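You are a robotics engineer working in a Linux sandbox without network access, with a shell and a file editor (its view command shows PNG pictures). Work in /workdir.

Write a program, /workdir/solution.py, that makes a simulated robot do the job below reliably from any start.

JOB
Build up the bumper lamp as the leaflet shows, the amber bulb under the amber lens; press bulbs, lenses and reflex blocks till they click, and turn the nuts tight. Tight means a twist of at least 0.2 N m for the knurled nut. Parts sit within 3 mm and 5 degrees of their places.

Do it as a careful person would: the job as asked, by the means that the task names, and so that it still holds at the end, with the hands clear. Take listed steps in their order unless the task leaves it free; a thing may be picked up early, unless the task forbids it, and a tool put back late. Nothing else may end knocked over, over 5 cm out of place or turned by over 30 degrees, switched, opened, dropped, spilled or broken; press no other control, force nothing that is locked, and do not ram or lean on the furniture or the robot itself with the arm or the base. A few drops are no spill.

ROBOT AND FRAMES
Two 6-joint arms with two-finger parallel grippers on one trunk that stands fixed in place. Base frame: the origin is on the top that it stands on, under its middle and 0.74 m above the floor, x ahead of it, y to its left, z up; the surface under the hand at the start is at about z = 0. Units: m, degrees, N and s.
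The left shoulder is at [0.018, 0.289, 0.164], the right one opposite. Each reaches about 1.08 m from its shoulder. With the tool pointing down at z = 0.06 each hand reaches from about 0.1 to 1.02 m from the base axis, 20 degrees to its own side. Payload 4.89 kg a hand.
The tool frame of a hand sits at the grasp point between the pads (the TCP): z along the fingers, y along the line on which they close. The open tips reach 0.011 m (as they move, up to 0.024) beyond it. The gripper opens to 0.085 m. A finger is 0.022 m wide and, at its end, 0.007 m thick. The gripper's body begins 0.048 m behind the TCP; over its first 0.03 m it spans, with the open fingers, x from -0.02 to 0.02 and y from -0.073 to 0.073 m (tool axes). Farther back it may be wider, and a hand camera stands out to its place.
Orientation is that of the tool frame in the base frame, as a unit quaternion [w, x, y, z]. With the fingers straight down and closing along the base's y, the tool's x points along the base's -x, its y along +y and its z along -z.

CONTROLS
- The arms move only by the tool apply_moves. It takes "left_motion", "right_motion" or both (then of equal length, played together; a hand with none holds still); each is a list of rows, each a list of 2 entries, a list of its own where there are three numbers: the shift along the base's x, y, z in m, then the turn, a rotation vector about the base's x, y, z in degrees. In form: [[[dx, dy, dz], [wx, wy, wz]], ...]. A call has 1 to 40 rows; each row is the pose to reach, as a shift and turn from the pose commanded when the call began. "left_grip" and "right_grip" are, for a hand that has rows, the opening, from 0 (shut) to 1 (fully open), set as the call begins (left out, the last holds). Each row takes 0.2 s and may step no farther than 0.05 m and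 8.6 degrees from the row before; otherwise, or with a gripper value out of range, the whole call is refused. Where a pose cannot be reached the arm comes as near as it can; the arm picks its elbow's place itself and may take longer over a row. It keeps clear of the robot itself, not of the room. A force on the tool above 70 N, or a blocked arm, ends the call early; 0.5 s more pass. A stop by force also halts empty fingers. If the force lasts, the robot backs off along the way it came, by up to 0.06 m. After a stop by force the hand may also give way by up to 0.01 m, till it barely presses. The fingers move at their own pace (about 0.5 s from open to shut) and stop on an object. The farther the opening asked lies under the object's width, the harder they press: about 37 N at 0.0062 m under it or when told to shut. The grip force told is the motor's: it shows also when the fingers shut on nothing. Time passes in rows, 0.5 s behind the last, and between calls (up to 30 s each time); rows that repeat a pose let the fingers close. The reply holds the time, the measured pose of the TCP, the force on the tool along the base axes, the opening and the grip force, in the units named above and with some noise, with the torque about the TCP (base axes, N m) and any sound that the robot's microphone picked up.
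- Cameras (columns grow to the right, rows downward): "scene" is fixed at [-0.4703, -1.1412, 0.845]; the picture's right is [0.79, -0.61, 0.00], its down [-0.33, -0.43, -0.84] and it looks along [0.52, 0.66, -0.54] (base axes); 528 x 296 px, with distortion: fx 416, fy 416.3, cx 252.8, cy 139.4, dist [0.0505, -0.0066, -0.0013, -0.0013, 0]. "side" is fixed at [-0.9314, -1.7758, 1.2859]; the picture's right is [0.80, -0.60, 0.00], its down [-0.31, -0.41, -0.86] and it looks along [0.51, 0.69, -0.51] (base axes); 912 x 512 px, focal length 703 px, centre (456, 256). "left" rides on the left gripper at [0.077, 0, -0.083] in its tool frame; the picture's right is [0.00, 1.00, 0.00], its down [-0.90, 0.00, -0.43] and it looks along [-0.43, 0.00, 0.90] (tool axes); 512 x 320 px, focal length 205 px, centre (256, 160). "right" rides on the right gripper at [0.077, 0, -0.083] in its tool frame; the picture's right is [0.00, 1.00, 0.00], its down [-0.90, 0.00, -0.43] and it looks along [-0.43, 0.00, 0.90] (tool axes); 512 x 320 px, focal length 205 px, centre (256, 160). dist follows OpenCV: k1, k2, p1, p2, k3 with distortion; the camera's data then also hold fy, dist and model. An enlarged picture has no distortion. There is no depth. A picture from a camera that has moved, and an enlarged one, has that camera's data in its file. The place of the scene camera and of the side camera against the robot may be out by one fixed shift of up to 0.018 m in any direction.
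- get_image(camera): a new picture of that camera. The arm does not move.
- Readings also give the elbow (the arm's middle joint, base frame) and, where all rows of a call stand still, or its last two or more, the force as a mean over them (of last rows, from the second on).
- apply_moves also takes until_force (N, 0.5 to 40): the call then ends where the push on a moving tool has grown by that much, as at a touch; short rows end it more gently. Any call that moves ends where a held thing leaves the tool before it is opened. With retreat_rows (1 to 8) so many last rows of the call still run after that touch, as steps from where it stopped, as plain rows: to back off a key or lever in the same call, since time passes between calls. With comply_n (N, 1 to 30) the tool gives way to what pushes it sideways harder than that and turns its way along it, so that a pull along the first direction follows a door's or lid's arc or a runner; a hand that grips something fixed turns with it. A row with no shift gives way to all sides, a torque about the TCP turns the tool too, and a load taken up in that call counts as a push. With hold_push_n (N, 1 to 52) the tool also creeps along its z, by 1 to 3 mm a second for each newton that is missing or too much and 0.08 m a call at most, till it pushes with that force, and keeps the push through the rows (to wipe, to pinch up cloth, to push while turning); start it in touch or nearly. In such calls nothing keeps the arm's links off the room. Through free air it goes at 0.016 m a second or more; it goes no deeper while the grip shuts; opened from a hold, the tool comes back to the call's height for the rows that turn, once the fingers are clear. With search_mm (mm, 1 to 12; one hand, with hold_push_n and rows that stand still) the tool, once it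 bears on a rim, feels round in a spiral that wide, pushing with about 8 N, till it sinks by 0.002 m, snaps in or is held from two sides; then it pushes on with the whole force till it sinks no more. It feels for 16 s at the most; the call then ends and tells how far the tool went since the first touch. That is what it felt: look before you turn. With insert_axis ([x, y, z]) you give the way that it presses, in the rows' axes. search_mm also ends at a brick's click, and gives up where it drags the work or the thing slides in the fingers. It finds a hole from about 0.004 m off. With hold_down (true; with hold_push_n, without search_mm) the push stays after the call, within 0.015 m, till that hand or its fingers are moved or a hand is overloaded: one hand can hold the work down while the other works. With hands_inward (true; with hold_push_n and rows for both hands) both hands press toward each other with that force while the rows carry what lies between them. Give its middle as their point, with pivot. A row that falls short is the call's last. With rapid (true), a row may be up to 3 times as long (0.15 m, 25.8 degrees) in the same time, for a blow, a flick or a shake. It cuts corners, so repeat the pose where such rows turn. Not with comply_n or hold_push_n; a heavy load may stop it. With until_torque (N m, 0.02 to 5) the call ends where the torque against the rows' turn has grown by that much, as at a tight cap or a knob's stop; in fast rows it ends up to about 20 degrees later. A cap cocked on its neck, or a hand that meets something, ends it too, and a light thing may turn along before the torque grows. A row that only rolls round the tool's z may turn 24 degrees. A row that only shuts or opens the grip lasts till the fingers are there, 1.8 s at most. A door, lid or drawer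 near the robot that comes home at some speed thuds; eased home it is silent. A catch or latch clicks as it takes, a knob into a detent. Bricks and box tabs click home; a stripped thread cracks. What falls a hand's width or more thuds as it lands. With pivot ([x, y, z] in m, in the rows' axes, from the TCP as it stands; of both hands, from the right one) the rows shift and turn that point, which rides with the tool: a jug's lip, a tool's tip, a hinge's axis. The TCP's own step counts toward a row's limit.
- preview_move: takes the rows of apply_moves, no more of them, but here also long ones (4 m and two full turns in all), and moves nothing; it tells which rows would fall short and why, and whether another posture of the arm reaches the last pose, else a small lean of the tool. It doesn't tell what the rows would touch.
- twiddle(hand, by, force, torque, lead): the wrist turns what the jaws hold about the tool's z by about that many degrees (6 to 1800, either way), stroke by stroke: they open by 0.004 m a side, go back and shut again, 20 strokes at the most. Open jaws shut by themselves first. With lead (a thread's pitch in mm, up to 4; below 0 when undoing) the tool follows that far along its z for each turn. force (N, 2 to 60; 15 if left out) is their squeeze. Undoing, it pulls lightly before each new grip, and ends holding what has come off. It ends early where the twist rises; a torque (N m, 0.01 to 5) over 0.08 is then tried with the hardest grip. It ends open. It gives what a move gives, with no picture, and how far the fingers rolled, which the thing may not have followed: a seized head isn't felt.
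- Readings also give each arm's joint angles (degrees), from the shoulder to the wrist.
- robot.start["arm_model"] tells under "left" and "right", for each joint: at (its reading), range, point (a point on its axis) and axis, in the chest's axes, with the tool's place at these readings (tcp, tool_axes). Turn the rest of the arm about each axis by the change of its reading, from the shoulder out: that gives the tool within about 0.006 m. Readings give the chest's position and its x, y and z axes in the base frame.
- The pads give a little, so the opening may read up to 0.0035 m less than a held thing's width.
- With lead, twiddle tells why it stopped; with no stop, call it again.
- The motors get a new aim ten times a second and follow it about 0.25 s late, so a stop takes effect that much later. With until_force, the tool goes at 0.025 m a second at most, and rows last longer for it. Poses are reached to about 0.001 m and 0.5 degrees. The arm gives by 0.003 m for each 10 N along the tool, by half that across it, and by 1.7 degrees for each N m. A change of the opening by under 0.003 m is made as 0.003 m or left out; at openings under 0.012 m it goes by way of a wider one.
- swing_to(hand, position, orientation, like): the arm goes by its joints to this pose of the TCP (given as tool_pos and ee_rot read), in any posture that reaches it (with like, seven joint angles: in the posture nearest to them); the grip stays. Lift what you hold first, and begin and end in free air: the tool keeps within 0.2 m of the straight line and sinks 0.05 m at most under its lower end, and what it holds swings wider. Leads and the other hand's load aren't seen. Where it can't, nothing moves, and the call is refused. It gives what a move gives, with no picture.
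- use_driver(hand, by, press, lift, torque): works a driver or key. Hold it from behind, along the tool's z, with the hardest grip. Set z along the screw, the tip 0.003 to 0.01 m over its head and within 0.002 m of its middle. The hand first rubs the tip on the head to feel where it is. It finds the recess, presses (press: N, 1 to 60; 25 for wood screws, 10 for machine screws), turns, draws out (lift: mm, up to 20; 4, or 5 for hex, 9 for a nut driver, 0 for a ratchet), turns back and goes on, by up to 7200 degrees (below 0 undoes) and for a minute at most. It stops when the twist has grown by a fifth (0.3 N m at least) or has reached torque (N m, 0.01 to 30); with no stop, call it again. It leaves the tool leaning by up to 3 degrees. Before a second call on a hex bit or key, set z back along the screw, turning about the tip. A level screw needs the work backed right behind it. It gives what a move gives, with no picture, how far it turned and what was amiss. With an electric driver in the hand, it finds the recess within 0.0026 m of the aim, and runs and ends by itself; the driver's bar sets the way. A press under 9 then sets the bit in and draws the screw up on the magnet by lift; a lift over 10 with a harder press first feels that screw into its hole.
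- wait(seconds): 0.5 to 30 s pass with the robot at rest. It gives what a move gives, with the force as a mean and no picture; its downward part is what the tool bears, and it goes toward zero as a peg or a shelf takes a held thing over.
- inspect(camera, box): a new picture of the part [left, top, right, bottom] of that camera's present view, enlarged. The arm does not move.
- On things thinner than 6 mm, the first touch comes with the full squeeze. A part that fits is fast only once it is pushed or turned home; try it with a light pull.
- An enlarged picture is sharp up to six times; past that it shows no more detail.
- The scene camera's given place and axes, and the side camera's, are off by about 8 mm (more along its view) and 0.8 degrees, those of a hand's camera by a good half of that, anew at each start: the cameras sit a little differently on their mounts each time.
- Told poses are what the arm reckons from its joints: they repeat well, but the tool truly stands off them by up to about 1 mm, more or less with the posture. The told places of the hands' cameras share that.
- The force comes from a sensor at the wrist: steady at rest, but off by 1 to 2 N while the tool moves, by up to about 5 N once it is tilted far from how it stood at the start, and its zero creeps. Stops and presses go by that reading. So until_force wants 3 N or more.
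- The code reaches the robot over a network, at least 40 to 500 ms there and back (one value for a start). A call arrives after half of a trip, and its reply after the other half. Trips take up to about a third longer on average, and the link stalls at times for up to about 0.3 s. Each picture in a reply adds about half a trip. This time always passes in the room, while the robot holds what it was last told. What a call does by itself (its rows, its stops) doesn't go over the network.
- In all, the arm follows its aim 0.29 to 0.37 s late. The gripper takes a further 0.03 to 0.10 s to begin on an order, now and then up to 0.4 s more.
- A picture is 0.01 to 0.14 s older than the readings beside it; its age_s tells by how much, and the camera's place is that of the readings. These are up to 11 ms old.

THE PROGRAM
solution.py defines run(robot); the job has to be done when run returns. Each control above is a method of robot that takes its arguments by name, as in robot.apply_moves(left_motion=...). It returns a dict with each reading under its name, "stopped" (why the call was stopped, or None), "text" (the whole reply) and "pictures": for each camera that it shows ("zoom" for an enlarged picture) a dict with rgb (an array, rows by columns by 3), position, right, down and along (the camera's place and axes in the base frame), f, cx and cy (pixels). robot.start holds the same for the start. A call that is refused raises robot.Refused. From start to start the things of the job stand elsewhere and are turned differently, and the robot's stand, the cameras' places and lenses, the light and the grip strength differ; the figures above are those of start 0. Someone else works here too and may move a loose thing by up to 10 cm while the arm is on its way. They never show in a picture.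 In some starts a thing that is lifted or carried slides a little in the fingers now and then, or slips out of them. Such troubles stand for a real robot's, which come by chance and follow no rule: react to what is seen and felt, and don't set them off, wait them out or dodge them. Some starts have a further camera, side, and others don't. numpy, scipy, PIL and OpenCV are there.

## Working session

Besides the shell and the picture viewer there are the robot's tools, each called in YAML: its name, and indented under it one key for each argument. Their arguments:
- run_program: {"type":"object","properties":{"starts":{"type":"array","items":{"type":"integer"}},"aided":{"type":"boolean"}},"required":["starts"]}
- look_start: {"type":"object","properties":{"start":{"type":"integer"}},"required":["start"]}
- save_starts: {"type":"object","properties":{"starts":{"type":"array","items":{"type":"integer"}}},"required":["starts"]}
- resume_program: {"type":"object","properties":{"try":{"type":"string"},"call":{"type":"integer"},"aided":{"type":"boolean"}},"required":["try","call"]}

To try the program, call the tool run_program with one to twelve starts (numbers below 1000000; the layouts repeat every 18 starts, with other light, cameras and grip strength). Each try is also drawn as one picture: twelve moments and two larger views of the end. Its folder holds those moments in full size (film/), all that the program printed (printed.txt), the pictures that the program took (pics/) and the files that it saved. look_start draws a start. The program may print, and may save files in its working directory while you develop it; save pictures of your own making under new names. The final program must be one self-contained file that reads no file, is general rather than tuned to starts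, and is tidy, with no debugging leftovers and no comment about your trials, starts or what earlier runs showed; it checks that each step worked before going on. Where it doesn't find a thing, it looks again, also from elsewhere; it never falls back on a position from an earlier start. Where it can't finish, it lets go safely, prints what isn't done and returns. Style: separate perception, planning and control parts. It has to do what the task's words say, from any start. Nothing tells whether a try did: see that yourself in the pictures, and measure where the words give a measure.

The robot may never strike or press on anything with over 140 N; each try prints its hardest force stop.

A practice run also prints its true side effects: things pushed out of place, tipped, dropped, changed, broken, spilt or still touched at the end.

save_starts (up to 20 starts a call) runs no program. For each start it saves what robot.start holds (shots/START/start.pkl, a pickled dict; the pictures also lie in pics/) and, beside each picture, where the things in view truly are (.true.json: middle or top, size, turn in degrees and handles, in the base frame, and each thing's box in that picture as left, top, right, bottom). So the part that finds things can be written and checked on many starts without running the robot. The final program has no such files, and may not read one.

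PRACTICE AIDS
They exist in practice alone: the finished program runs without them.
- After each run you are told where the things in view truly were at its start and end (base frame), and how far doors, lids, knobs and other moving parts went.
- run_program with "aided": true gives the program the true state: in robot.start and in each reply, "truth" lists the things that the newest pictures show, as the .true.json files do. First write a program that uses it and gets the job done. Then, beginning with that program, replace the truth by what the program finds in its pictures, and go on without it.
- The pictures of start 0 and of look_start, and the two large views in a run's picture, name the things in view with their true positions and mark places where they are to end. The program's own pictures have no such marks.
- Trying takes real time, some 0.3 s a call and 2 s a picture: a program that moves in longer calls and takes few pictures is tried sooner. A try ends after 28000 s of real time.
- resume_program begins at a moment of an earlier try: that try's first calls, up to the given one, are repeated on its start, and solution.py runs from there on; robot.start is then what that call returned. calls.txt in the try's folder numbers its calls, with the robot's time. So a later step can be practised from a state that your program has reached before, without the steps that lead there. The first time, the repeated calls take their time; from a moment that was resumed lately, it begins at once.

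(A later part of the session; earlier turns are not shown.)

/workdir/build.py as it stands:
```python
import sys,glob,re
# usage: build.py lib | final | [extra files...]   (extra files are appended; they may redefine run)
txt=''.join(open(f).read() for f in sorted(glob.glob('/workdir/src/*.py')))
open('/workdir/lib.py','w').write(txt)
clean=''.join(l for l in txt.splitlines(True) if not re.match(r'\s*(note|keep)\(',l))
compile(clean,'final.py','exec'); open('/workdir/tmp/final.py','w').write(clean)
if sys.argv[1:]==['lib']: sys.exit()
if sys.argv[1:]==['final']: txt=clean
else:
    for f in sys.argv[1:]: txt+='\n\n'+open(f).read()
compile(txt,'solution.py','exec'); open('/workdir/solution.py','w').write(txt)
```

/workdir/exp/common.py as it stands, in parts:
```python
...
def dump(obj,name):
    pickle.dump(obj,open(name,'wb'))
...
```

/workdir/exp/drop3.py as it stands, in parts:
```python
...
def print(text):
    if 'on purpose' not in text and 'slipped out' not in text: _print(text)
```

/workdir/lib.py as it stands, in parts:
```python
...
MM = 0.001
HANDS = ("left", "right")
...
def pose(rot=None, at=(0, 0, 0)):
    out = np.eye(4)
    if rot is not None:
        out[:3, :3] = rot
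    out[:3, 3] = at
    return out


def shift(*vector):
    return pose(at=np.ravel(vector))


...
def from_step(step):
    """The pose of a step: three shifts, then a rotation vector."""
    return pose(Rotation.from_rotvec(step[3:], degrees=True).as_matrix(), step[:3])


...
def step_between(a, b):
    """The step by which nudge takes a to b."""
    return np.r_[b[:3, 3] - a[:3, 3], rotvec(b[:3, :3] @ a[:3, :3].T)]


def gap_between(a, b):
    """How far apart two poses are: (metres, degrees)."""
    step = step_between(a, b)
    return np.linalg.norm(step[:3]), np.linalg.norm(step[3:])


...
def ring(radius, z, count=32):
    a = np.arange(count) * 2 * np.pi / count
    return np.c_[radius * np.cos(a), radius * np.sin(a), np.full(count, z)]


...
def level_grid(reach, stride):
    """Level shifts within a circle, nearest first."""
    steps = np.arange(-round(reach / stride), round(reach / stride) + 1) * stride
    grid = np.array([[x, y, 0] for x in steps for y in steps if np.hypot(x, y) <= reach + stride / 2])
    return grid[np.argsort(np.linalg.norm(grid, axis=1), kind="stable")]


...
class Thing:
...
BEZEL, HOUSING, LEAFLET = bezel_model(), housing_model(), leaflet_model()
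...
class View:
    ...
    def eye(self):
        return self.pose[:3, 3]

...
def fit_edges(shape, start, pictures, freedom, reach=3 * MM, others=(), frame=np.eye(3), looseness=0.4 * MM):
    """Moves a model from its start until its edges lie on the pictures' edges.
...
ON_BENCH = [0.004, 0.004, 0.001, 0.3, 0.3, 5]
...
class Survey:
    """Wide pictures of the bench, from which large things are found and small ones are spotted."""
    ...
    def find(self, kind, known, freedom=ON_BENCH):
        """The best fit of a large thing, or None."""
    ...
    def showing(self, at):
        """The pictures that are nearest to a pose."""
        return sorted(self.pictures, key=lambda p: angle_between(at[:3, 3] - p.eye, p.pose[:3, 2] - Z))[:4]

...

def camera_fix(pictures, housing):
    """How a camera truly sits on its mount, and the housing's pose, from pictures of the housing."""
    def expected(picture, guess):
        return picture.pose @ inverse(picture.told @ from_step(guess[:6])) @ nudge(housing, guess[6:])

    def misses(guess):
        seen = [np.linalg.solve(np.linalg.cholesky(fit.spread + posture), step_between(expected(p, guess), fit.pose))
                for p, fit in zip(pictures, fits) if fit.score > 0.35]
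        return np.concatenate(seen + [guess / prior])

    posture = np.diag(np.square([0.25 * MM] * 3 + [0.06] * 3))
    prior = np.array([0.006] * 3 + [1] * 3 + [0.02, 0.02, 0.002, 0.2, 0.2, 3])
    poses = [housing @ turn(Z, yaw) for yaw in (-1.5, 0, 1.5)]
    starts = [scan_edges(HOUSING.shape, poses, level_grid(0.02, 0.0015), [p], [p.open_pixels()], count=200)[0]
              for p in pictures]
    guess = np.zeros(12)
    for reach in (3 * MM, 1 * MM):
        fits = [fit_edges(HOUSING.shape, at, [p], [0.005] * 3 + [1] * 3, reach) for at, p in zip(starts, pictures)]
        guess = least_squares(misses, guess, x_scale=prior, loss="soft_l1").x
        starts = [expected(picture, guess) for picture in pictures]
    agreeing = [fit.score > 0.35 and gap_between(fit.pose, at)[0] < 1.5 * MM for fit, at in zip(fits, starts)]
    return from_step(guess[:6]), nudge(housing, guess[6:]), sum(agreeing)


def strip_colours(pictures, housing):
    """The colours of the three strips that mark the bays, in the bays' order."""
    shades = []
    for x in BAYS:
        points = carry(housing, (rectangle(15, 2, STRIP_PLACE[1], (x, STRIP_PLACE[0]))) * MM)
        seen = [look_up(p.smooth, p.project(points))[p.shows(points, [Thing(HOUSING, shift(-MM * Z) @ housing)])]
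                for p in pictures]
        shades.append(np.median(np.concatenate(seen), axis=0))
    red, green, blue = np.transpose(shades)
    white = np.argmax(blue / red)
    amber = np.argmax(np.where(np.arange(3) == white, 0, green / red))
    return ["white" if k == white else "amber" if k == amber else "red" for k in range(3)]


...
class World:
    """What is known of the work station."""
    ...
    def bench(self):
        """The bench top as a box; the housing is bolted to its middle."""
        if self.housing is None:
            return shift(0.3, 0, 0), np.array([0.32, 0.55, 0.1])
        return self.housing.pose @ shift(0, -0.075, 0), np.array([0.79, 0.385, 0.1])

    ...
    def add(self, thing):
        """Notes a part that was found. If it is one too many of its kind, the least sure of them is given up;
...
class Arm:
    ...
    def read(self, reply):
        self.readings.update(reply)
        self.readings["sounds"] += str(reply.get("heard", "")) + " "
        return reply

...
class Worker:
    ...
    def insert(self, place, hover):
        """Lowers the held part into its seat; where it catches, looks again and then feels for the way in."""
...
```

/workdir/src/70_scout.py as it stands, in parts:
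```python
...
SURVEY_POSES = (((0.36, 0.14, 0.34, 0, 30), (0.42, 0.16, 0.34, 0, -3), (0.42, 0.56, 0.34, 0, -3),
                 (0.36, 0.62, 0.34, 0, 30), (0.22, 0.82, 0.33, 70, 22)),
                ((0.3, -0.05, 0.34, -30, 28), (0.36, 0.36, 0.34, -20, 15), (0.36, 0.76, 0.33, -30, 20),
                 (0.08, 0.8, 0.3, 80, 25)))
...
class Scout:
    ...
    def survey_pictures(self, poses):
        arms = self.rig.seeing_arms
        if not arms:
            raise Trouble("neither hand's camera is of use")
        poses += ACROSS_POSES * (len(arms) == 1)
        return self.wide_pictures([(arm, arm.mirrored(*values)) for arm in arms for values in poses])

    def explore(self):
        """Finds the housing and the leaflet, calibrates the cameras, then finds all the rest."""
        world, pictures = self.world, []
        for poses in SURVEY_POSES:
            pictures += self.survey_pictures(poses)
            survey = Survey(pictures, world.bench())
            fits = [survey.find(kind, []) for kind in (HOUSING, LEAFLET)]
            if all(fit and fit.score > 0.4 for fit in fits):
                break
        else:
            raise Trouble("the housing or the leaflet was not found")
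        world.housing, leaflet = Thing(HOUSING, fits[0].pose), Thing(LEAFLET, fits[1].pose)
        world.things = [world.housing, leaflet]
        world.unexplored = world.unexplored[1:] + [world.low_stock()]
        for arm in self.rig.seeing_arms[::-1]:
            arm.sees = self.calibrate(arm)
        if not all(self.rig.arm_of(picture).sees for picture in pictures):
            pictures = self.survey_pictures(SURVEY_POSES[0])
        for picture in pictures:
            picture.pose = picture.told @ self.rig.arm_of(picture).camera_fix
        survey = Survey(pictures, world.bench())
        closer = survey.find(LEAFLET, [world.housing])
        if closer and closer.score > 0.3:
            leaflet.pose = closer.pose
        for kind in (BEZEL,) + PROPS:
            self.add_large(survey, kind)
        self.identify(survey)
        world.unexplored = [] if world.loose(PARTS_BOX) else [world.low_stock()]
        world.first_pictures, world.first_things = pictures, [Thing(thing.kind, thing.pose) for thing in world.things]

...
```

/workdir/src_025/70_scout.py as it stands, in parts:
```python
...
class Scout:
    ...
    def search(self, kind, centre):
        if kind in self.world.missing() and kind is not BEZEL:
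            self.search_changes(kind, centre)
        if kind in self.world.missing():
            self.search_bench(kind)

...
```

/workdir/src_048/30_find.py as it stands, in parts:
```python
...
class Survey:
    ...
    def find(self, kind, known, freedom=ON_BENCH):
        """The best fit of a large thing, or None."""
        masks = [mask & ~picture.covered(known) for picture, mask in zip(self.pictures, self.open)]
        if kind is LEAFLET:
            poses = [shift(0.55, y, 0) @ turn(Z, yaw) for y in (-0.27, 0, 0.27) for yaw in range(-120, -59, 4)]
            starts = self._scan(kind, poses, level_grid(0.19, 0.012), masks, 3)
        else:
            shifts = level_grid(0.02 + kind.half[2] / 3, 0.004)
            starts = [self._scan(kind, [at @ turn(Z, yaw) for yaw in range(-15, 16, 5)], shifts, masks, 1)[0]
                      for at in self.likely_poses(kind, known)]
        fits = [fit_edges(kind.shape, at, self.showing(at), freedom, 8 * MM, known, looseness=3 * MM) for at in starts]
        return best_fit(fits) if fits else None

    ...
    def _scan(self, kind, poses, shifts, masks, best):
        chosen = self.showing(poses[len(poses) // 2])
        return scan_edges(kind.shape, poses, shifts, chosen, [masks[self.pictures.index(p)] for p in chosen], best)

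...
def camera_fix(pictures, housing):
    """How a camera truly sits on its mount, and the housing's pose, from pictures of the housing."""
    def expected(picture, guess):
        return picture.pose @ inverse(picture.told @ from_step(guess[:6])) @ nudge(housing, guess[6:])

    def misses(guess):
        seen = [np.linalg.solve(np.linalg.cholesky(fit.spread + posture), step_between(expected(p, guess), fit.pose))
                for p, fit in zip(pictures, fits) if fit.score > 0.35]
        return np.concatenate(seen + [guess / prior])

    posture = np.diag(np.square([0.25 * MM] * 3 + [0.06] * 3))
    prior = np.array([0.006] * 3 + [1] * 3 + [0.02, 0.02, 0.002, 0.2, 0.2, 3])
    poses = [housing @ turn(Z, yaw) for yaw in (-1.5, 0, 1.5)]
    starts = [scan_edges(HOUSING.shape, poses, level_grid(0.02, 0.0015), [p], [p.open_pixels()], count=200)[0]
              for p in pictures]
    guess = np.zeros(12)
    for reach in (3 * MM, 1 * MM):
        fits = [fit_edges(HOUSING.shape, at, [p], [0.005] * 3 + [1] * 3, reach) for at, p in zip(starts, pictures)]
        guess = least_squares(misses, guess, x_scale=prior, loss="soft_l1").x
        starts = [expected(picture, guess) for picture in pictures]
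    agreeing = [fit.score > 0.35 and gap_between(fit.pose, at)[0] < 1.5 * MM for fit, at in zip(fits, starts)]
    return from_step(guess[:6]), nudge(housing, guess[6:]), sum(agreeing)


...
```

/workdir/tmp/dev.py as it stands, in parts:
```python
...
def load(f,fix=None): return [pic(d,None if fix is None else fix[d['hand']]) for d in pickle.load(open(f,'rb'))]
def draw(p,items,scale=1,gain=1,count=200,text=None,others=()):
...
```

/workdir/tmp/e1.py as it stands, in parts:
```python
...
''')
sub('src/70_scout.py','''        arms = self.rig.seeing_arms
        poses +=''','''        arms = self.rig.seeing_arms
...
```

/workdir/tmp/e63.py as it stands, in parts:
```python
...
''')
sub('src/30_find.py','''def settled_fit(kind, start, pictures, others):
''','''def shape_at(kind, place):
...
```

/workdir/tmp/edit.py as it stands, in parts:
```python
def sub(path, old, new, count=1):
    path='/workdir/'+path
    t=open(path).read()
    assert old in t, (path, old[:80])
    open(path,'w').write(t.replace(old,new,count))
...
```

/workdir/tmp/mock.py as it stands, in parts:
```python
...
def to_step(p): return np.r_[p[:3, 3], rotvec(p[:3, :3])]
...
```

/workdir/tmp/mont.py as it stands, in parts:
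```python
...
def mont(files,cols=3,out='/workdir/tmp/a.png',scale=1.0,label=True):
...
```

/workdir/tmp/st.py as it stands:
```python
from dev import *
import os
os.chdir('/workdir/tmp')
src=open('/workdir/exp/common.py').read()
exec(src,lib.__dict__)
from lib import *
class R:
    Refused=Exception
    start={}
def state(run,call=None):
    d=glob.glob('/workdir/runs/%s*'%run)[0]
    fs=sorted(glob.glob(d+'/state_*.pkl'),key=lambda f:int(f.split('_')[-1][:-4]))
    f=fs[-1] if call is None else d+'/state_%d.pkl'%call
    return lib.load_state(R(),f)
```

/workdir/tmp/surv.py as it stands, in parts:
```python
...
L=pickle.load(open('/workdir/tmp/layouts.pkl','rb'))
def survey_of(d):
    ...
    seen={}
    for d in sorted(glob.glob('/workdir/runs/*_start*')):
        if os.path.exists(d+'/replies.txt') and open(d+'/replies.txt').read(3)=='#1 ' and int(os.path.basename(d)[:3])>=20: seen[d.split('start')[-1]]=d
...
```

```bash
cd /workdir/tmp; cat > v1.py <<'E'
from surv import *
ims=[]
for d in ('048_start723','029_start51','029_start200'):
    pics,world,s=survey_of('/workdir/runs/'+d)
    sv=Survey(pics,world.bench()); f=sv.find(LEAFLET,[])
    tr=[t for t in L[s%18]['things'] if t['kind']=='leaflet'][0]['pose']
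    g=fit_edges(LEAFLET.shape,tr,sv.showing(tr),ON_BENCH,8*MM,[],looseness=3*MM)
    print(d,f.score,f.seen,to_step(f.pose)*U,to_step(tr)*U,g.score,to_step(g.pose)*U)
    ims+=[draw(p,[(LEAFLET.shape,f.pose)],scale=.75) for p in sv.showing(f.pose)]
mont(ims,4)
E
python3 v1.py; grep calibration ../runs/034_start409/log.txt
```

```text
048_start723 0.4383483211842678 0.3 [656.18 143.44   0.16   0.02   0.02 -95.99] [594.37 179.91   0.18   0.07  -0.08 -95.84] 0.8783973416426939 [592.17 177.71  -0.21   0.02  -0.08 -95.99]
029_start51 0.4505415194457997 0.3458333333333333 [ 636.79 -247.03   -0.03   -0.13   -0.08  -79.69] [ 570.19 -207.93    0.44    0.15   -0.01  -79.11] 0.786179264795117 [ 563.82 -209.35    0.64    0.19    0.    -79.1 ]
029_start200 0.5448238093600299 0.3302083333333333 [671.24 282.56   0.01   0.04   0.01 -91.28] [596.01 298.84   2.65   0.29  -0.08 -90.93] 0.735380513236556 [598.49 297.39   3.89   0.67   0.22 -90.11]
  72 #37 calibration right [1.1 -1.9 13.2 0.1 -0.0 0.1] [250.0 -100.9 -0.2 0.1 0.1 89.8] 6
 104 #52 calibration left [0.3 4.5 -9.8 -0.6 -0.4 -0.0] [250.1 -98.8 -1.2 0.2 0.1 90.0] 3
 118 #54 calibration left [-0.0 4.2 -10.6 -0.7 -0.3 -0.3] [250.1 -98.8 -0.4 0.1 -0.0 90.3] 4
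 131 #56 calibration left [0.1 3.8 -10.9 -0.8 -0.4 -0.0] [250.2 -98.8 -0.3 0.1 0.1 90.0] 5
```

View /workdir/tmp/a.png

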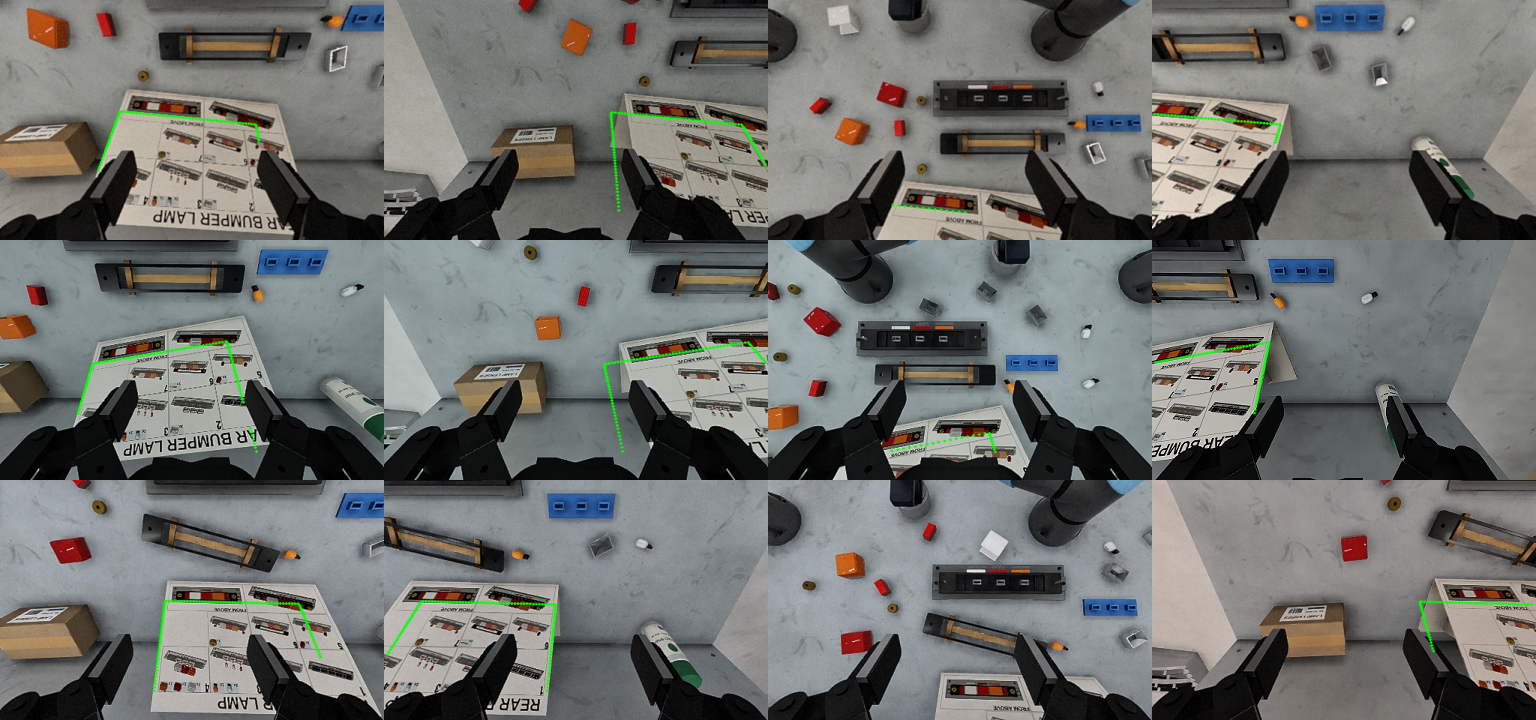

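```bash
cd /workdir; grep -n "^WARM\|WARM =" src/*.py; grep -n "def level_grid" -A8 src/*.py | cut -d- -f3-; cd tmp; cat > cache_surv.py <<'E'
from surv import *
seen={}
for d in sorted(glob.glob('/workdir/runs/*_start*')):
    if os.path.exists(d+'/replies.txt') and open(d+'/replies.txt').read(3)=='#1 ' and int(os.path.basename(d)[:3])>=20 and '041_' not in d: seen[d.split('start')[-1]]=d
out=[]
for d in seen.values():
    pics,world,s=survey_of(d)
    log=open(d+'/log.txt').read(); fix={}; H=None
    for h,a,b in re.findall(r'calibration (\w+) \[(.*?)\] \[(.*?)\]',log):
        fix[h]=from_step(np.array(a.split(),float)/U); H=from_step(np.array(b.split(),float)/U)
    out.append(dict(name=os.path.basename(d),s=s,pics=[lib.pd(p) for p in pics],fix=fix,H=H))
pickle.dump(out,open('surveys.pkl','wb'))
E
python3 cache_surv.py; ls -la surveys.pkl; python3 - <<'E'
import json,glob
for s in range(18):
    for f in glob.glob('/workdir/shots/%d/pics/*.true.json'%s):
        t=json.load(open(f)); t=t['things'] if isinstance(t,dict) else t
        l=[x for x in t if x['name']=='leaflet']
        if l: print(s,l[0]['centre'],l[0]['yaw'],sorted({x['name'] for g in glob.glob('/workdir/shots/%d/pics/*.true.json'%s) for x in (lambda t:t['things'] if isinstance(t,dict) else t)(json.load(open(g)))}-{'amber bulb','clear bulb','chrome reflector','knurled nut','leaflet','red reflex block','amber lamp lens','red lamp lens','white lamp lens'})); break
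E
```

```text
src/10_shape.py:9:WARM, BRASSY, BRASS_ON_BLACK = np.array([0.9, 0.2, -0.3]), np.array([0, 1.5, -1.5]), np.array([0.13, 1.63, -1.37])
src/00_head.py:143:def level_grid(reach, stride):
    """Level shifts within a circle, nearest first."""
    steps = np.arange(-round(reach / stride), round(reach / stride) + 1) * stride
    grid = np.array([[x, y, 0] for x in steps for y in steps if np.hypot(x, y) <= reach + stride / 2])
    return grid[np.argsort(np.linalg.norm(grid, axis=1), kind="stable")]


def ball_grid(reach, stride):
    """Shifts within a ball, nearest first."""
-rw-r--r-- 1 agent agent 527317815 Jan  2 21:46 surveys.pkl
0 [0.607, -0.153, 0.133] -87.0 ['lamp bezel', 'parts box', 'spray can']
1 [0.592, 0.077, 0.133] -88.0 ['lamp bezel', 'spray can']
3 [0.592, 0.18, 0.133] -96.0 ['bulb stand', 'lamp bezel']
4 [0.592, 0.225, 0.133] -89.0 ['bulb stand', 'lamp bezel']
5 [0.614, -0.022, 0.133] -89.0 ['bezel rest', 'lamp bezel']
6 [0.591, 0.047, 0.133] -91.0 ['lamp bezel', 'spray can']
7 [0.575, -0.047, 0.133] -93.0 ['lamp bezel', 'parts box']
8 [0.486, -0.053, 0.133] -88.0 ['bezel rest', 'lamp bezel']
9 [0.593, -0.244, 0.133] -92.0 ['bulb stand', 'lamp bezel']
10 [0.604, -0.055, 0.133] -91.0 ['lamp bezel', 'parts box']
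11 [0.541, -0.14, 0.133] -96.0 ['bezel rest', 'lamp bezel']
12 [0.587, 0.025, 0.133] -89.0 ['bezel rest', 'lamp bezel', 'spray can']
13 [0.59, -0.071, 0.133] -89.0 ['bezel rest', 'lamp bezel']
14 [0.548, -0.076, 0.133] -88.0 ['lamp bezel', 'parts box']
15 [0.569, -0.209, 0.133] -79.0 ['lamp bezel', 'spray can']
16 [0.591, 0.011, 0.133] -82.0 ['lamp bezel', 'spray can']
17 [0.611, -0.179, 0.133] -93.0 ['bezel rest', 'lamp bezel']
```

```bash
cd /workdir/tmp; cat > leaf.py <<'E'
from surv import *
S=pickle.load(open('surveys.pkl','rb'))
TR={0:(.607,-.153),1:(.592,.077),2:(.596,.298),3:(.592,.18),4:(.592,.225),5:(.614,-.022),6:(.591,.047),7:(.575,-.047),8:(.486,-.053),9:(.593,-.244),10:(.604,-.055),11:(.541,-.14),12:(.587,.025),13:(.59,-.071),14:(.548,-.076),15:(.569,-.209),16:(.591,.011),17:(.611,-.179)}
for r in S[int(sys.argv[1])::2]:
    w=World(); pics=[pic(d) for d in r['pics']]; t=time.time()
    sv=Survey(pics,w.bench()); f=sv.find(LEAFLET,[]); t=time.time()-t
    out='%s %.1fs pre %.2f %3.0f'%(r['name'],t,f.score,1000*np.linalg.norm(f.pose[:2,3]-TR[r['s']%18]))
    if r['H'] is not None:
        w.housing=Thing(HOUSING,r['H']); pics=[pic(d,r['fix']) for d in r['pics']]
        f=Survey(pics,w.bench()).find(LEAFLET,[w.housing]); out+=' post %.2f %3.0f'%(f.score,1000*np.linalg.norm(f.pose[:2,3]-TR[r['s']%18]))
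    print(out,flush=True)
E
(python3 leaf.py 0 > s0.txt 2>/dev/null &  python3 leaf.py 1 > s1.txt 2>/dev/null; wait); cat s0.txt s1.txt | awk '$5>14 || $8>8 || $4<0.62'; cat s0.txt s1.txt | wc -l
python3 - <<'E'
import glob,re,numpy as np,collections,os
D=collections.defaultdict(list)
for d in sorted(glob.glob('/workdir/runs/*_start*')):
    if int(os.path.basename(d)[:3])<28 or not os.path.exists(d+'/log.txt'): continue
    s=int(d.split('start')[-1]); got=set()
    for n,rest in re.findall(r'#\d+ (bezel|parts box|spray can|bulb stand|bezel rest|lamp bezel) (None|\(.*\))\n',open(d+'/log.txt').read()):
        if n in got: continue
        got.add(n); v=[float(x) for x in re.findall(r'-?[\d.]+',rest)]
        D[n,s%18].append((os.path.basename(d),v))
for (n,l),vs in sorted(D.items()):
    good=[v[1:3] for _,v in vs if v]; med=np.median(good,axis=0) if good else [0,0]
    for name,v in vs:
        if not v or v[0]<0.45 or np.linalg.norm(v[1:3]-med)>8: print(n,l,name,v[:3],med,len(vs))
print({n for n,_ in D})
E
```

```text
0
bezel rest 6 029_start222 [0.18, 689.1, -286.0] [367.35 146.9 ] 6
bulb stand 6 029_start222 [] [315.7 470.5] 6
parts box 6 029_start222 [0.39, 700.0, -416.3] [ 648.9  -371.65] 6
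parts box 6 034_start222 [0.38, 699.2, -414.8] [ 648.9  -371.65] 6
parts box 17 029_start233 [0.44, 647.9, -619.6] [ 647.4  -620.95] 6
{'bezel rest', 'bulb stand', 'parts box', 'bezel'}
```

```bash
cd /workdir/tmp; timeout 60 python3 leaf.py 0 2>&1 | tail -5; free -g | head -2; grep -n "^PROPS\|^PARTS_BOX" -A4 ../src/10_shape.py
```

```text
                                           ~~~^^^^^^^^^^^^
  File "/workdir/tmp/dev.py", line 12, in pic
    p.pose=d['pose'] if fix is None else p.told@fix
                                         ~~~~~~^~~~
ValueError: matmul: Input operand 1 does not have enough dimensions (has 0, gufunc core with signature (n?,k),(k,m?)->(n?,m?) requires 1)
               total        used        free      shared  buff/cache   available
Mem:               3           0           2           0           1           3
239:PARTS_BOX = prop_model("parts box", "brown", YELLOWISH, [block_of(110, 60, 0, 100)])
240:PROPS = (PARTS_BOX,
241-         prop_model("bulb stand", "blue", BLUISH, [block_of(74.5, 24, 0, 4)]
242-                    + [block_of(12.5, 8, 4, 16, (x, 0)) for x in (-50, 0, 50)]),
243-         prop_model("bezel rest", "brown", YELLOWISH, [block_of(101, 9, 0, 2)]
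244-                    + [block_of(6.5, 37.5, 0, 12, (x, 0)) for x in (-101, 101)]))
```

```bash
cd /workdir/tmp; sed -i "s/pics=\[pic(d,r\['fix'\]) for d in r\['pics'\]\]/pics=[pic(d,r['fix'][d['hand']]) for d in r['pics']]/" leaf.py
(python3 leaf.py 0 > s0.txt 2>e0.txt &  python3 leaf.py 1 > s1.txt 2>e1.txt; wait); cat s0.txt s1.txt | awk '$5>14 || $8>8 || $4<0.62'; cat s0.txt s1.txt | wc -l; tail -3 e0.txt e1.txt; head -3 s0.txt
```

```text
029_start51 2.7s pre 0.45  78 post 0.89   2
048_start723 2.9s pre 0.44  74 post 0.87   4
029_start200 2.8s pre 0.54  77 post 0.91   1
107
020_start0 3.0s pre 0.86   8 post 0.87   3
020_start2 2.9s pre 0.88   4 post 0.80   4
022_start4 2.8s pre 0.83  10 post 0.86   4tail: option used in invalid context -- 3
```

```bash
cd /workdir; cat > tmp/e2.py <<'E'
from edit import *
sub('src/30_find.py','''            starts = self._scan(kind, poses, level_grid(0.19, 0.012), masks, 3)
''','''            starts = self._scan(kind, poses, level_grid(0.19, 0.012), masks, 3)
            for step in ring(0.07, 0, 6):  # the edges of what is printed on it can pass for its own
                starts += self._scan(kind, [shift(step) @ starts[0]], level_grid(0.042, 0.007), masks, 1)
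''')
sub('src/70_scout.py','''        for poses in SURVEY_POSES:
            pictures += self.survey_pictures(poses)
            survey = Survey(pictures, world.bench())
            fits = [survey.find(kind, []) for kind in (HOUSING, LEAFLET)]
            if all(fit and fit.score > 0.4 for fit in fits):''','''        for poses, enough in zip(SURVEY_POSES, (0.4, 0.25)):
            pictures += self.survey_pictures(poses)
            survey = Survey(pictures, world.bench())
            fits = [survey.find(kind, []) for kind in (HOUSING, LEAFLET)]
            if all(fit and fit.score > enough for fit in fits):''')
E
cd tmp; python3 e2.py; cd ..; python3 build.py lib; cd tmp; (python3 leaf.py 0 > s0.txt 2>e0.txt &  python3 leaf.py 1 > s1.txt 2>e1.txt; wait); cat s0.txt s1.txt | awk '$5>14 || $8>8 || $4<0.7'; cat s0.txt s1.txt | wc -l; head -2 s0.txt
```

```text
033_start405 3.8s pre 0.64   4 post 0.87   2
034_start409 4.1s pre 0.63   7 post 0.83   2
023_start25 3.7s pre 0.66   5 post 0.86   1
028_start133 4.0s pre 0.69   2 post 0.79   3
029_start200 3.8s pre 0.57   3 post 0.91   1
039_start620 6.4s pre 0.69   8 post 0.79   1
107
020_start0 4.0s pre 0.86   8 post 0.87   3
020_start2 4.0s pre 0.88   4 post 0.80   4
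```

```bash
cd /workdir/tmp; cat > v2.py <<'E'
from surv import *
K=pickle.load(open('/workdir/runs/034_start409/kept.pkl','rb'))
ps=[pic(d) for d in K if d['name']=='calibration' and d['hand']=='left']
print(len(ps)); ps=ps[-8:]
H=from_step(np.array([250.0,-100.9,-0.2,0.1,0.1,89.8])/U)
for p in ps: p.pose=p.told
fix,at,n=camera_fix(ps,H); print(to_step(fix)*U,to_step(at)*U,n)
ims=[]
for p in ps:
    p.pose=p.told@fix; f=fit_edges(HOUSING.shape,at,[p],[.005]*3+[1]*3,MM); print(f.score,step_between(at,f.pose)*U)
    ims.append(draw(p,[(HOUSING.shape,f.pose)],text='%.2f'%f.score))
mont(ims,3)
E
python3 v2.py
```

```text
21
[ -0.08   3.95 -11.71  -0.84  -0.33  -0.16] [250.22 -98.69  -0.25   0.18   0.06  90.1 ] 6
0.7838537558358241 [ 0.17  0.1   0.04  0.11 -0.05 -0.01]
0.8076410977658975 [-0.11  0.09 -0.1   0.07  0.47  0.07]
0.8057449444123908 [-0.01  0.17 -0.76  0.02  0.06  0.02]
0.7744039108252025 [ 0.23 -0.56 -0.52 -0.06 -0.06  0.07]
0.7685976854018964 [-0.23 -0.09 -0.19  0.1   0.4   0.1 ]
0.8143607816067614 [-0.08 -0.23 -0.24  0.02  0.47 -0.01]
0.7922625167004849 [-0.74 -0.46 -1.63 -0.12  0.19  0.04]
0.794604021504215 [ 0.51 -0.02 -0.57  0.1   0.07  0.03]
```

View /workdir/tmp/a.png

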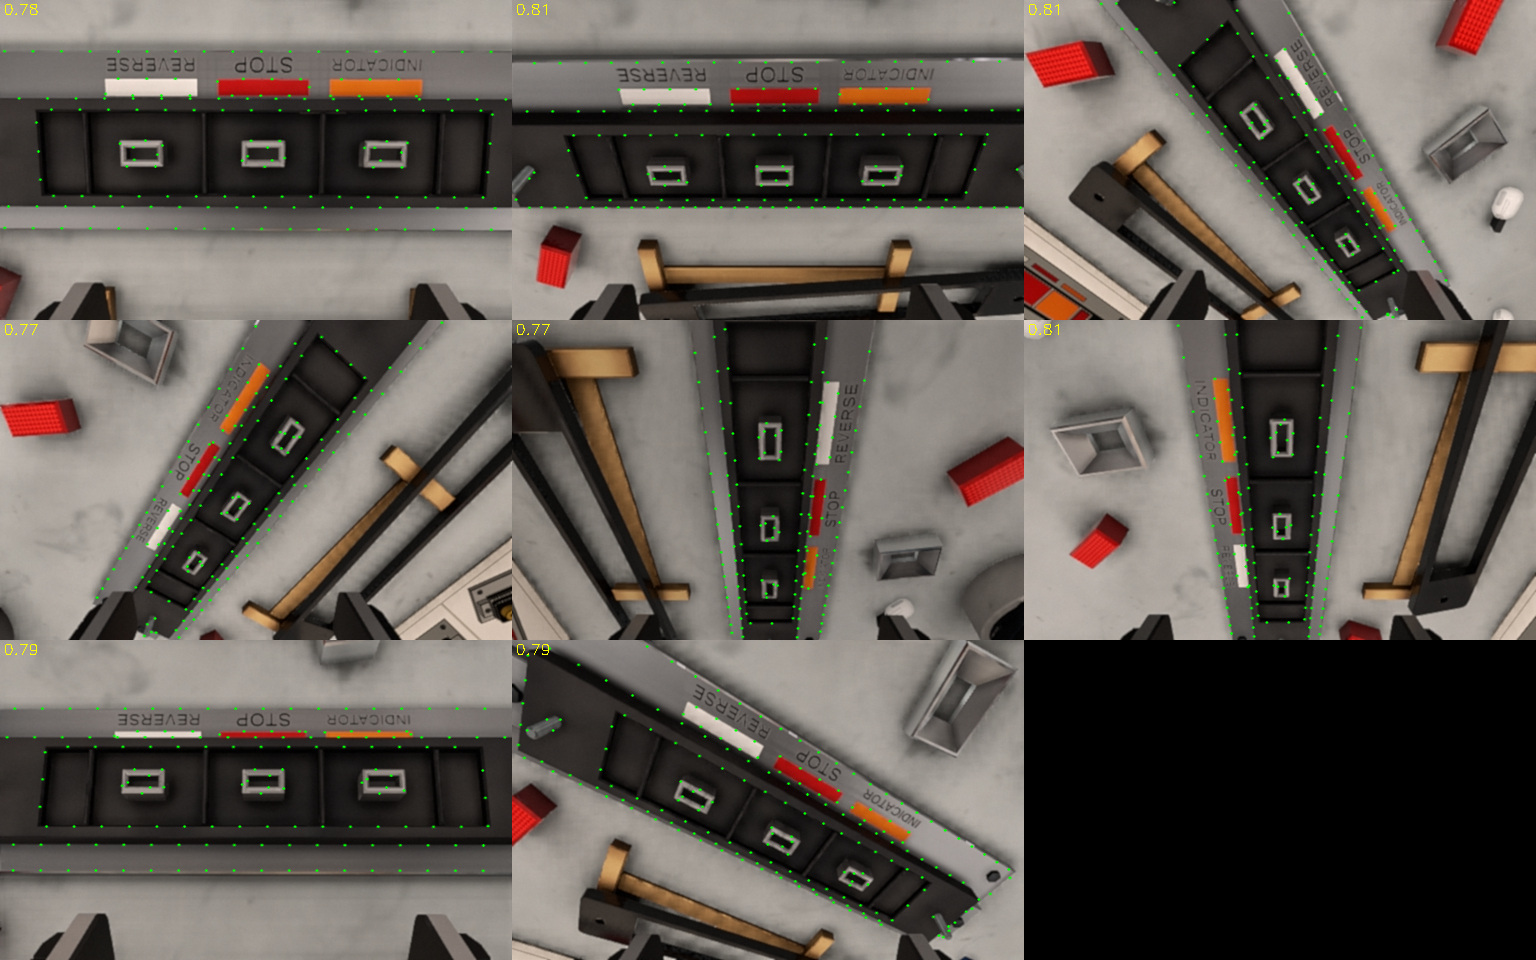

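```bash
cd /workdir/tmp; cat > cal.py <<'E'
from surv import *
import inspect
src=open('/workdir/lib.py').read(); a=src.index('def camera_fix('); b=src.index('def strip_colours')
def variant(r):
    ns=dict(lib.__dict__); exec(src[a:b].replace('(3 * MM, 1 * MM)',r),ns); return ns['camera_fix']
V=[variant(r) for r in ('(3*MM,MM)','(3*MM,3*MM,MM)','(3*MM,3*MM,1.5*MM,MM,MM)')]
seen={}
for d in sorted(glob.glob('/workdir/runs/*_start*')):
    if os.path.exists(d+'/kept.pkl') and int(os.path.basename(d)[:3])>=33 and 'calibration' in open(d+'/log.txt').read(): seen[d.split('start')[-1]]=d
for d in list(seen.values())[int(sys.argv[1])::2]:
    K=[k for k in pickle.load(open(d+'/kept.pkl','rb')) if k['name']=='calibration']
    H=from_step(np.array(re.findall(r'calibration \w+ \[.*?\] \[(.*?)\]',open(d+'/log.txt').read())[0].split(),float)/U)
    for h in HANDS:
        ps=[pic(k,np.eye(4)) for k in K if k['hand']==h][:6]
        if not ps: continue
        r=[v(ps,H) for v in V]
        print(os.path.basename(d),h,'z %.1f'%(r[-1][0][2,3]*1000),[x[2] for x in r],' '.join('%.2f'%(1000*gap_between(x[0],r[-1][0])[0]) for x in r[:2]),' '.join('%.2f'%(1000*gap_between(x[1],r[-1][1])[0]) for x in r[:2]),flush=True)
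E
(timeout 560 python3 cal.py 0 > s0.txt 2>e0.txt &  timeout 560 python3 cal.py 1 > s1.txt 2>e1.txt; wait); cat s0.txt s1.txt | wc -l;  cat s0.txt s1.txt | sort -k8 -n -r | head -14; tail -n 2 e0.txt
```

```text
139
034_start409 left z -11.7 [np.int64(4), np.int64(6), np.int64(6)] 1.36 0.04 0.44 0.02
039_start620 left z 13.1 [np.int64(4), np.int64(6), np.int64(6)] 0.73 0.06 0.06 0.01
048_start723 left z 11.2 [np.int64(6), np.int64(6), np.int64(6)] 0.56 0.02 0.09 0.00
048_start715 right z -4.7 [np.int64(6), np.int64(6), np.int64(6)] 0.20 0.05 0.01 0.00
047_start710 left z 6.4 [np.int64(6), np.int64(6), np.int64(6)] 0.18 0.03 0.01 0.00
033_start400 right z 9.2 [np.int64(6), np.int64(6), np.int64(6)] 0.13 0.02 0.01 0.00
047_start702 left z 1.8 [np.int64(6), np.int64(6), np.int64(6)] 0.12 0.01 0.03 0.00
037_start601 right z -7.7 [np.int64(6), np.int64(6), np.int64(6)] 0.12 0.02 0.02 0.00
047_start704 right z 3.2 [np.int64(6), np.int64(6), np.int64(6)] 0.11 0.01 0.02 0.00
047_start708 left z 9.2 [np.int64(6), np.int64(6), np.int64(6)] 0.10 0.01 0.00 0.00
047_start707 left z -8.9 [np.int64(6), np.int64(6), np.int64(6)] 0.09 0.01 0.01 0.00
040_start627 left z -1.8 [np.int64(6), np.int64(6), np.int64(6)] 0.09 0.01 0.03 0.01
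034_start414 left z -8.7 [np.int64(6), np.int64(6), np.int64(6)] 0.09 0.02 0.00 0.00
047_start701 left z 5.8 [np.int64(6), np.int64(6), np.int64(6)] 0.08 0.01 0.01 0.00
```

```bash
cd /workdir; python3 - <<'E'
import sys; sys.path.insert(0,'tmp')
from edit import *
sub('src/30_find.py','''    for reach in (3 * MM, 1 * MM):
        fits = [fit_edges(HOUSING''','''    for reach in (3 * MM, 3 * MM, 1.5 * MM, 1 * MM):
        fits = [fit_edges(HOUSING''')
E
python3 - <<'E'
import glob,re,numpy as np,collections,os
D=collections.defaultdict(list)
for d in sorted(glob.glob('/workdir/runs/04[78]_start*')+glob.glob('/workdir/runs/03[3-9]_start*')+glob.glob('/workdir/runs/040_start*')):
    if not os.path.exists(d+'/log.txt'): continue
    cur=''; n=os.path.basename(d)
    for l in open(d+'/log.txt'):
        m=re.search(r'===== (\D+) -?\d',l)
        if m: cur=m.group(1)
        m=re.search(r'#(\d+) seated ([\d.]+) ([\d.]+) \[(.*)\]',l)
        if m: D['seated',cur].append((float(m.group(2)),n,m.group(1),m.group(4)))
        m=re.search(r'#(\d+) in hand ([\d.]+) ([\d.]+) \[(.*)\]',l)
        if m: D['hand',cur].append((float(m.group(2)),n,m.group(1),m.group(4)))
        m=re.search(r'#(\d+) refit (\D+) ([\d.]+) ([\d.]+) \[(.*)\]',l)
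        if m: D['refit',m.group(2)].append((float(m.group(3))*float(m.group(4))**.5,n,m.group(1),m.group(5)))
for k,v in sorted(D.items()):
    v.sort(); s=np.array([x[0] for x in v]); print(k,len(s),np.percentile(s,[1,5,50]).round(2),' '.join('%.2f:%s#%s'%(x[0],x[1].replace('_start','/'),x[2]) for x in v[:4]))
E
```

```text
('hand', 'amber bulb') 100 [0.65 0.69 0.82] 0.61:047/703#358 0.65:047/710#204 0.66:036/505#227 0.67:047/709#198
('hand', 'amber lens') 165 [0.64 0.69 0.79] 0.64:047/711#356 0.64:038/609#532 0.65:038/611#606 0.66:038/607#492
('hand', 'bezel') 67 [0.64 0.73 0.89] 0.57:034/408#421 0.67:040/626#439 0.71:047/704#460 0.72:037/600#613
('hand', 'clear bulb') 202 [0.62 0.67 0.82] 0.56:037/604#199 0.57:040/627#162 0.62:034/413#142 0.62:048/722#143
('hand', 'nut') 188 [0.47 0.52 0.78] 0.46:038/606#868 0.47:038/606#801 0.47:038/606#861 0.50:038/606#764
('hand', 'red lens') 167 [0.69 0.73 0.85] 0.68:036/505#319 0.69:048/715#299 0.69:033/402#364 0.70:034/409#304
('hand', 'reflector') 280 [0.61 0.68 0.83] 0.41:038/613#173 0.58:047/703#192 0.61:047/703#207 0.61:037/605#146
('hand', 'reflex block') 226 [0.59 0.67 0.92] 0.53:039/620#611 0.58:047/710#408 0.59:036/506#428 0.60:047/705#399
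('hand', 'white lens') 163 [0.62 0.66 0.83] 0.59:047/703#420 0.61:038/611#493 0.63:037/601#324 0.64:039/622#248
('refit', 'amber bulb') 110 [0.68 0.84 0.93] 0.02:047/706#213 0.67:038/609#334 0.79:037/605#378 0.80:037/605#354
('refit', 'amber lens') 273 [0.75 0.78 0.92] 0.75:037/604#435 0.75:048/718#296 0.75:034/416#335 0.75:038/611#600
('refit', 'bezel') 87 [0.24 0.3  0.75] 0.20:037/601#672 0.24:037/601#692 0.26:037/601#682 0.28:037/601#662
('refit', 'clear bulb') 224 [0.69 0.75 0.96] 0.03:048/712#146 0.62:037/604#192 0.68:038/611#224 0.71:037/601#234
('refit', 'nut') 204 [0.61 0.79 0.91] 0.47:037/600#668 0.49:037/600#664 0.61:037/600#666 0.75:037/605#805
('refit', 'red lens') 292 [0.76 0.82 0.95] 0.00:039/622#278 0.71:040/626#258 0.74:047/701#271 0.76:034/408#282
('refit', 'reflector') 317 [0.12 0.67 0.82] 0.01:039/625#117 0.02:048/719#89 0.02:038/606#132 0.12:034/413#113
('refit', 'reflex block') 467 [0.48 0.6  0.8 ] 0.01:048/715#367 0.48:038/607#625 0.48:038/607#649 0.48:038/607#697
('refit', 'white lens') 319 [0.06 0.58 0.87] 0.04:034/417#236 0.05:036/505#248 0.05:034/408#247 0.06:037/604#294
('seated', 'amber bulb') 69 [0.7  0.72 0.78] 0.68:039/622#229 0.71:037/604#281 0.72:048/712#240 0.72:047/709#206
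('seated', 'amber lens') 69 [0.69 0.73 0.88] 0.68:038/612#483 0.70:038/611#643 0.71:038/607#500 0.73:034/413#343
('seated', 'bezel') 65 [0.57 0.61 0.78] 0.57:034/407#465 0.57:048/712#461 0.58:047/708#477 0.60:038/611#831
('seated', 'clear bulb') 140 [0.68 0.7  0.77] 0.33:040/627#172 0.68:037/604#152 0.69:039/622#184 0.69:048/715#168
('seated', 'nut') 356 [0.   0.04 0.91] 0.00:039/624#500 0.00:040/628#537 0.00:040/628#441 0.00:040/628#525
('seated', 'red lens') 69 [0.75 0.78 0.93] 0.74:047/710#292 0.76:048/718#290 0.76:038/612#414 0.78:038/607#416
('seated', 'reflector') 212 [0.68 0.71 0.78] 0.68:033/404#96 0.68:033/404#114 0.68:034/417#93 0.68:037/603#93
('seated', 'reflex block') 136 [0.59 0.66 0.8 ] 0.57:038/613#804 0.58:033/404#491 0.61:034/417#405 0.65:048/714#379
('seated', 'white lens') 69 [0.81 0.84 0.91] 0.78:034/409#275 0.82:038/610#378 0.83:034/412#260 0.84:034/407#234
```

```bash
cd /workdir; python3 build.py lib; python3 tmp/lint.py | grep -v "undefined .* top"; rm -f tmp/surveys.pkl; cp -r src src_050; python3 build.py exp/common.py; df -h /workdir | tail -1
```

```text
2651 lines
/dev/vda        252G   14G   68G  17% /
```

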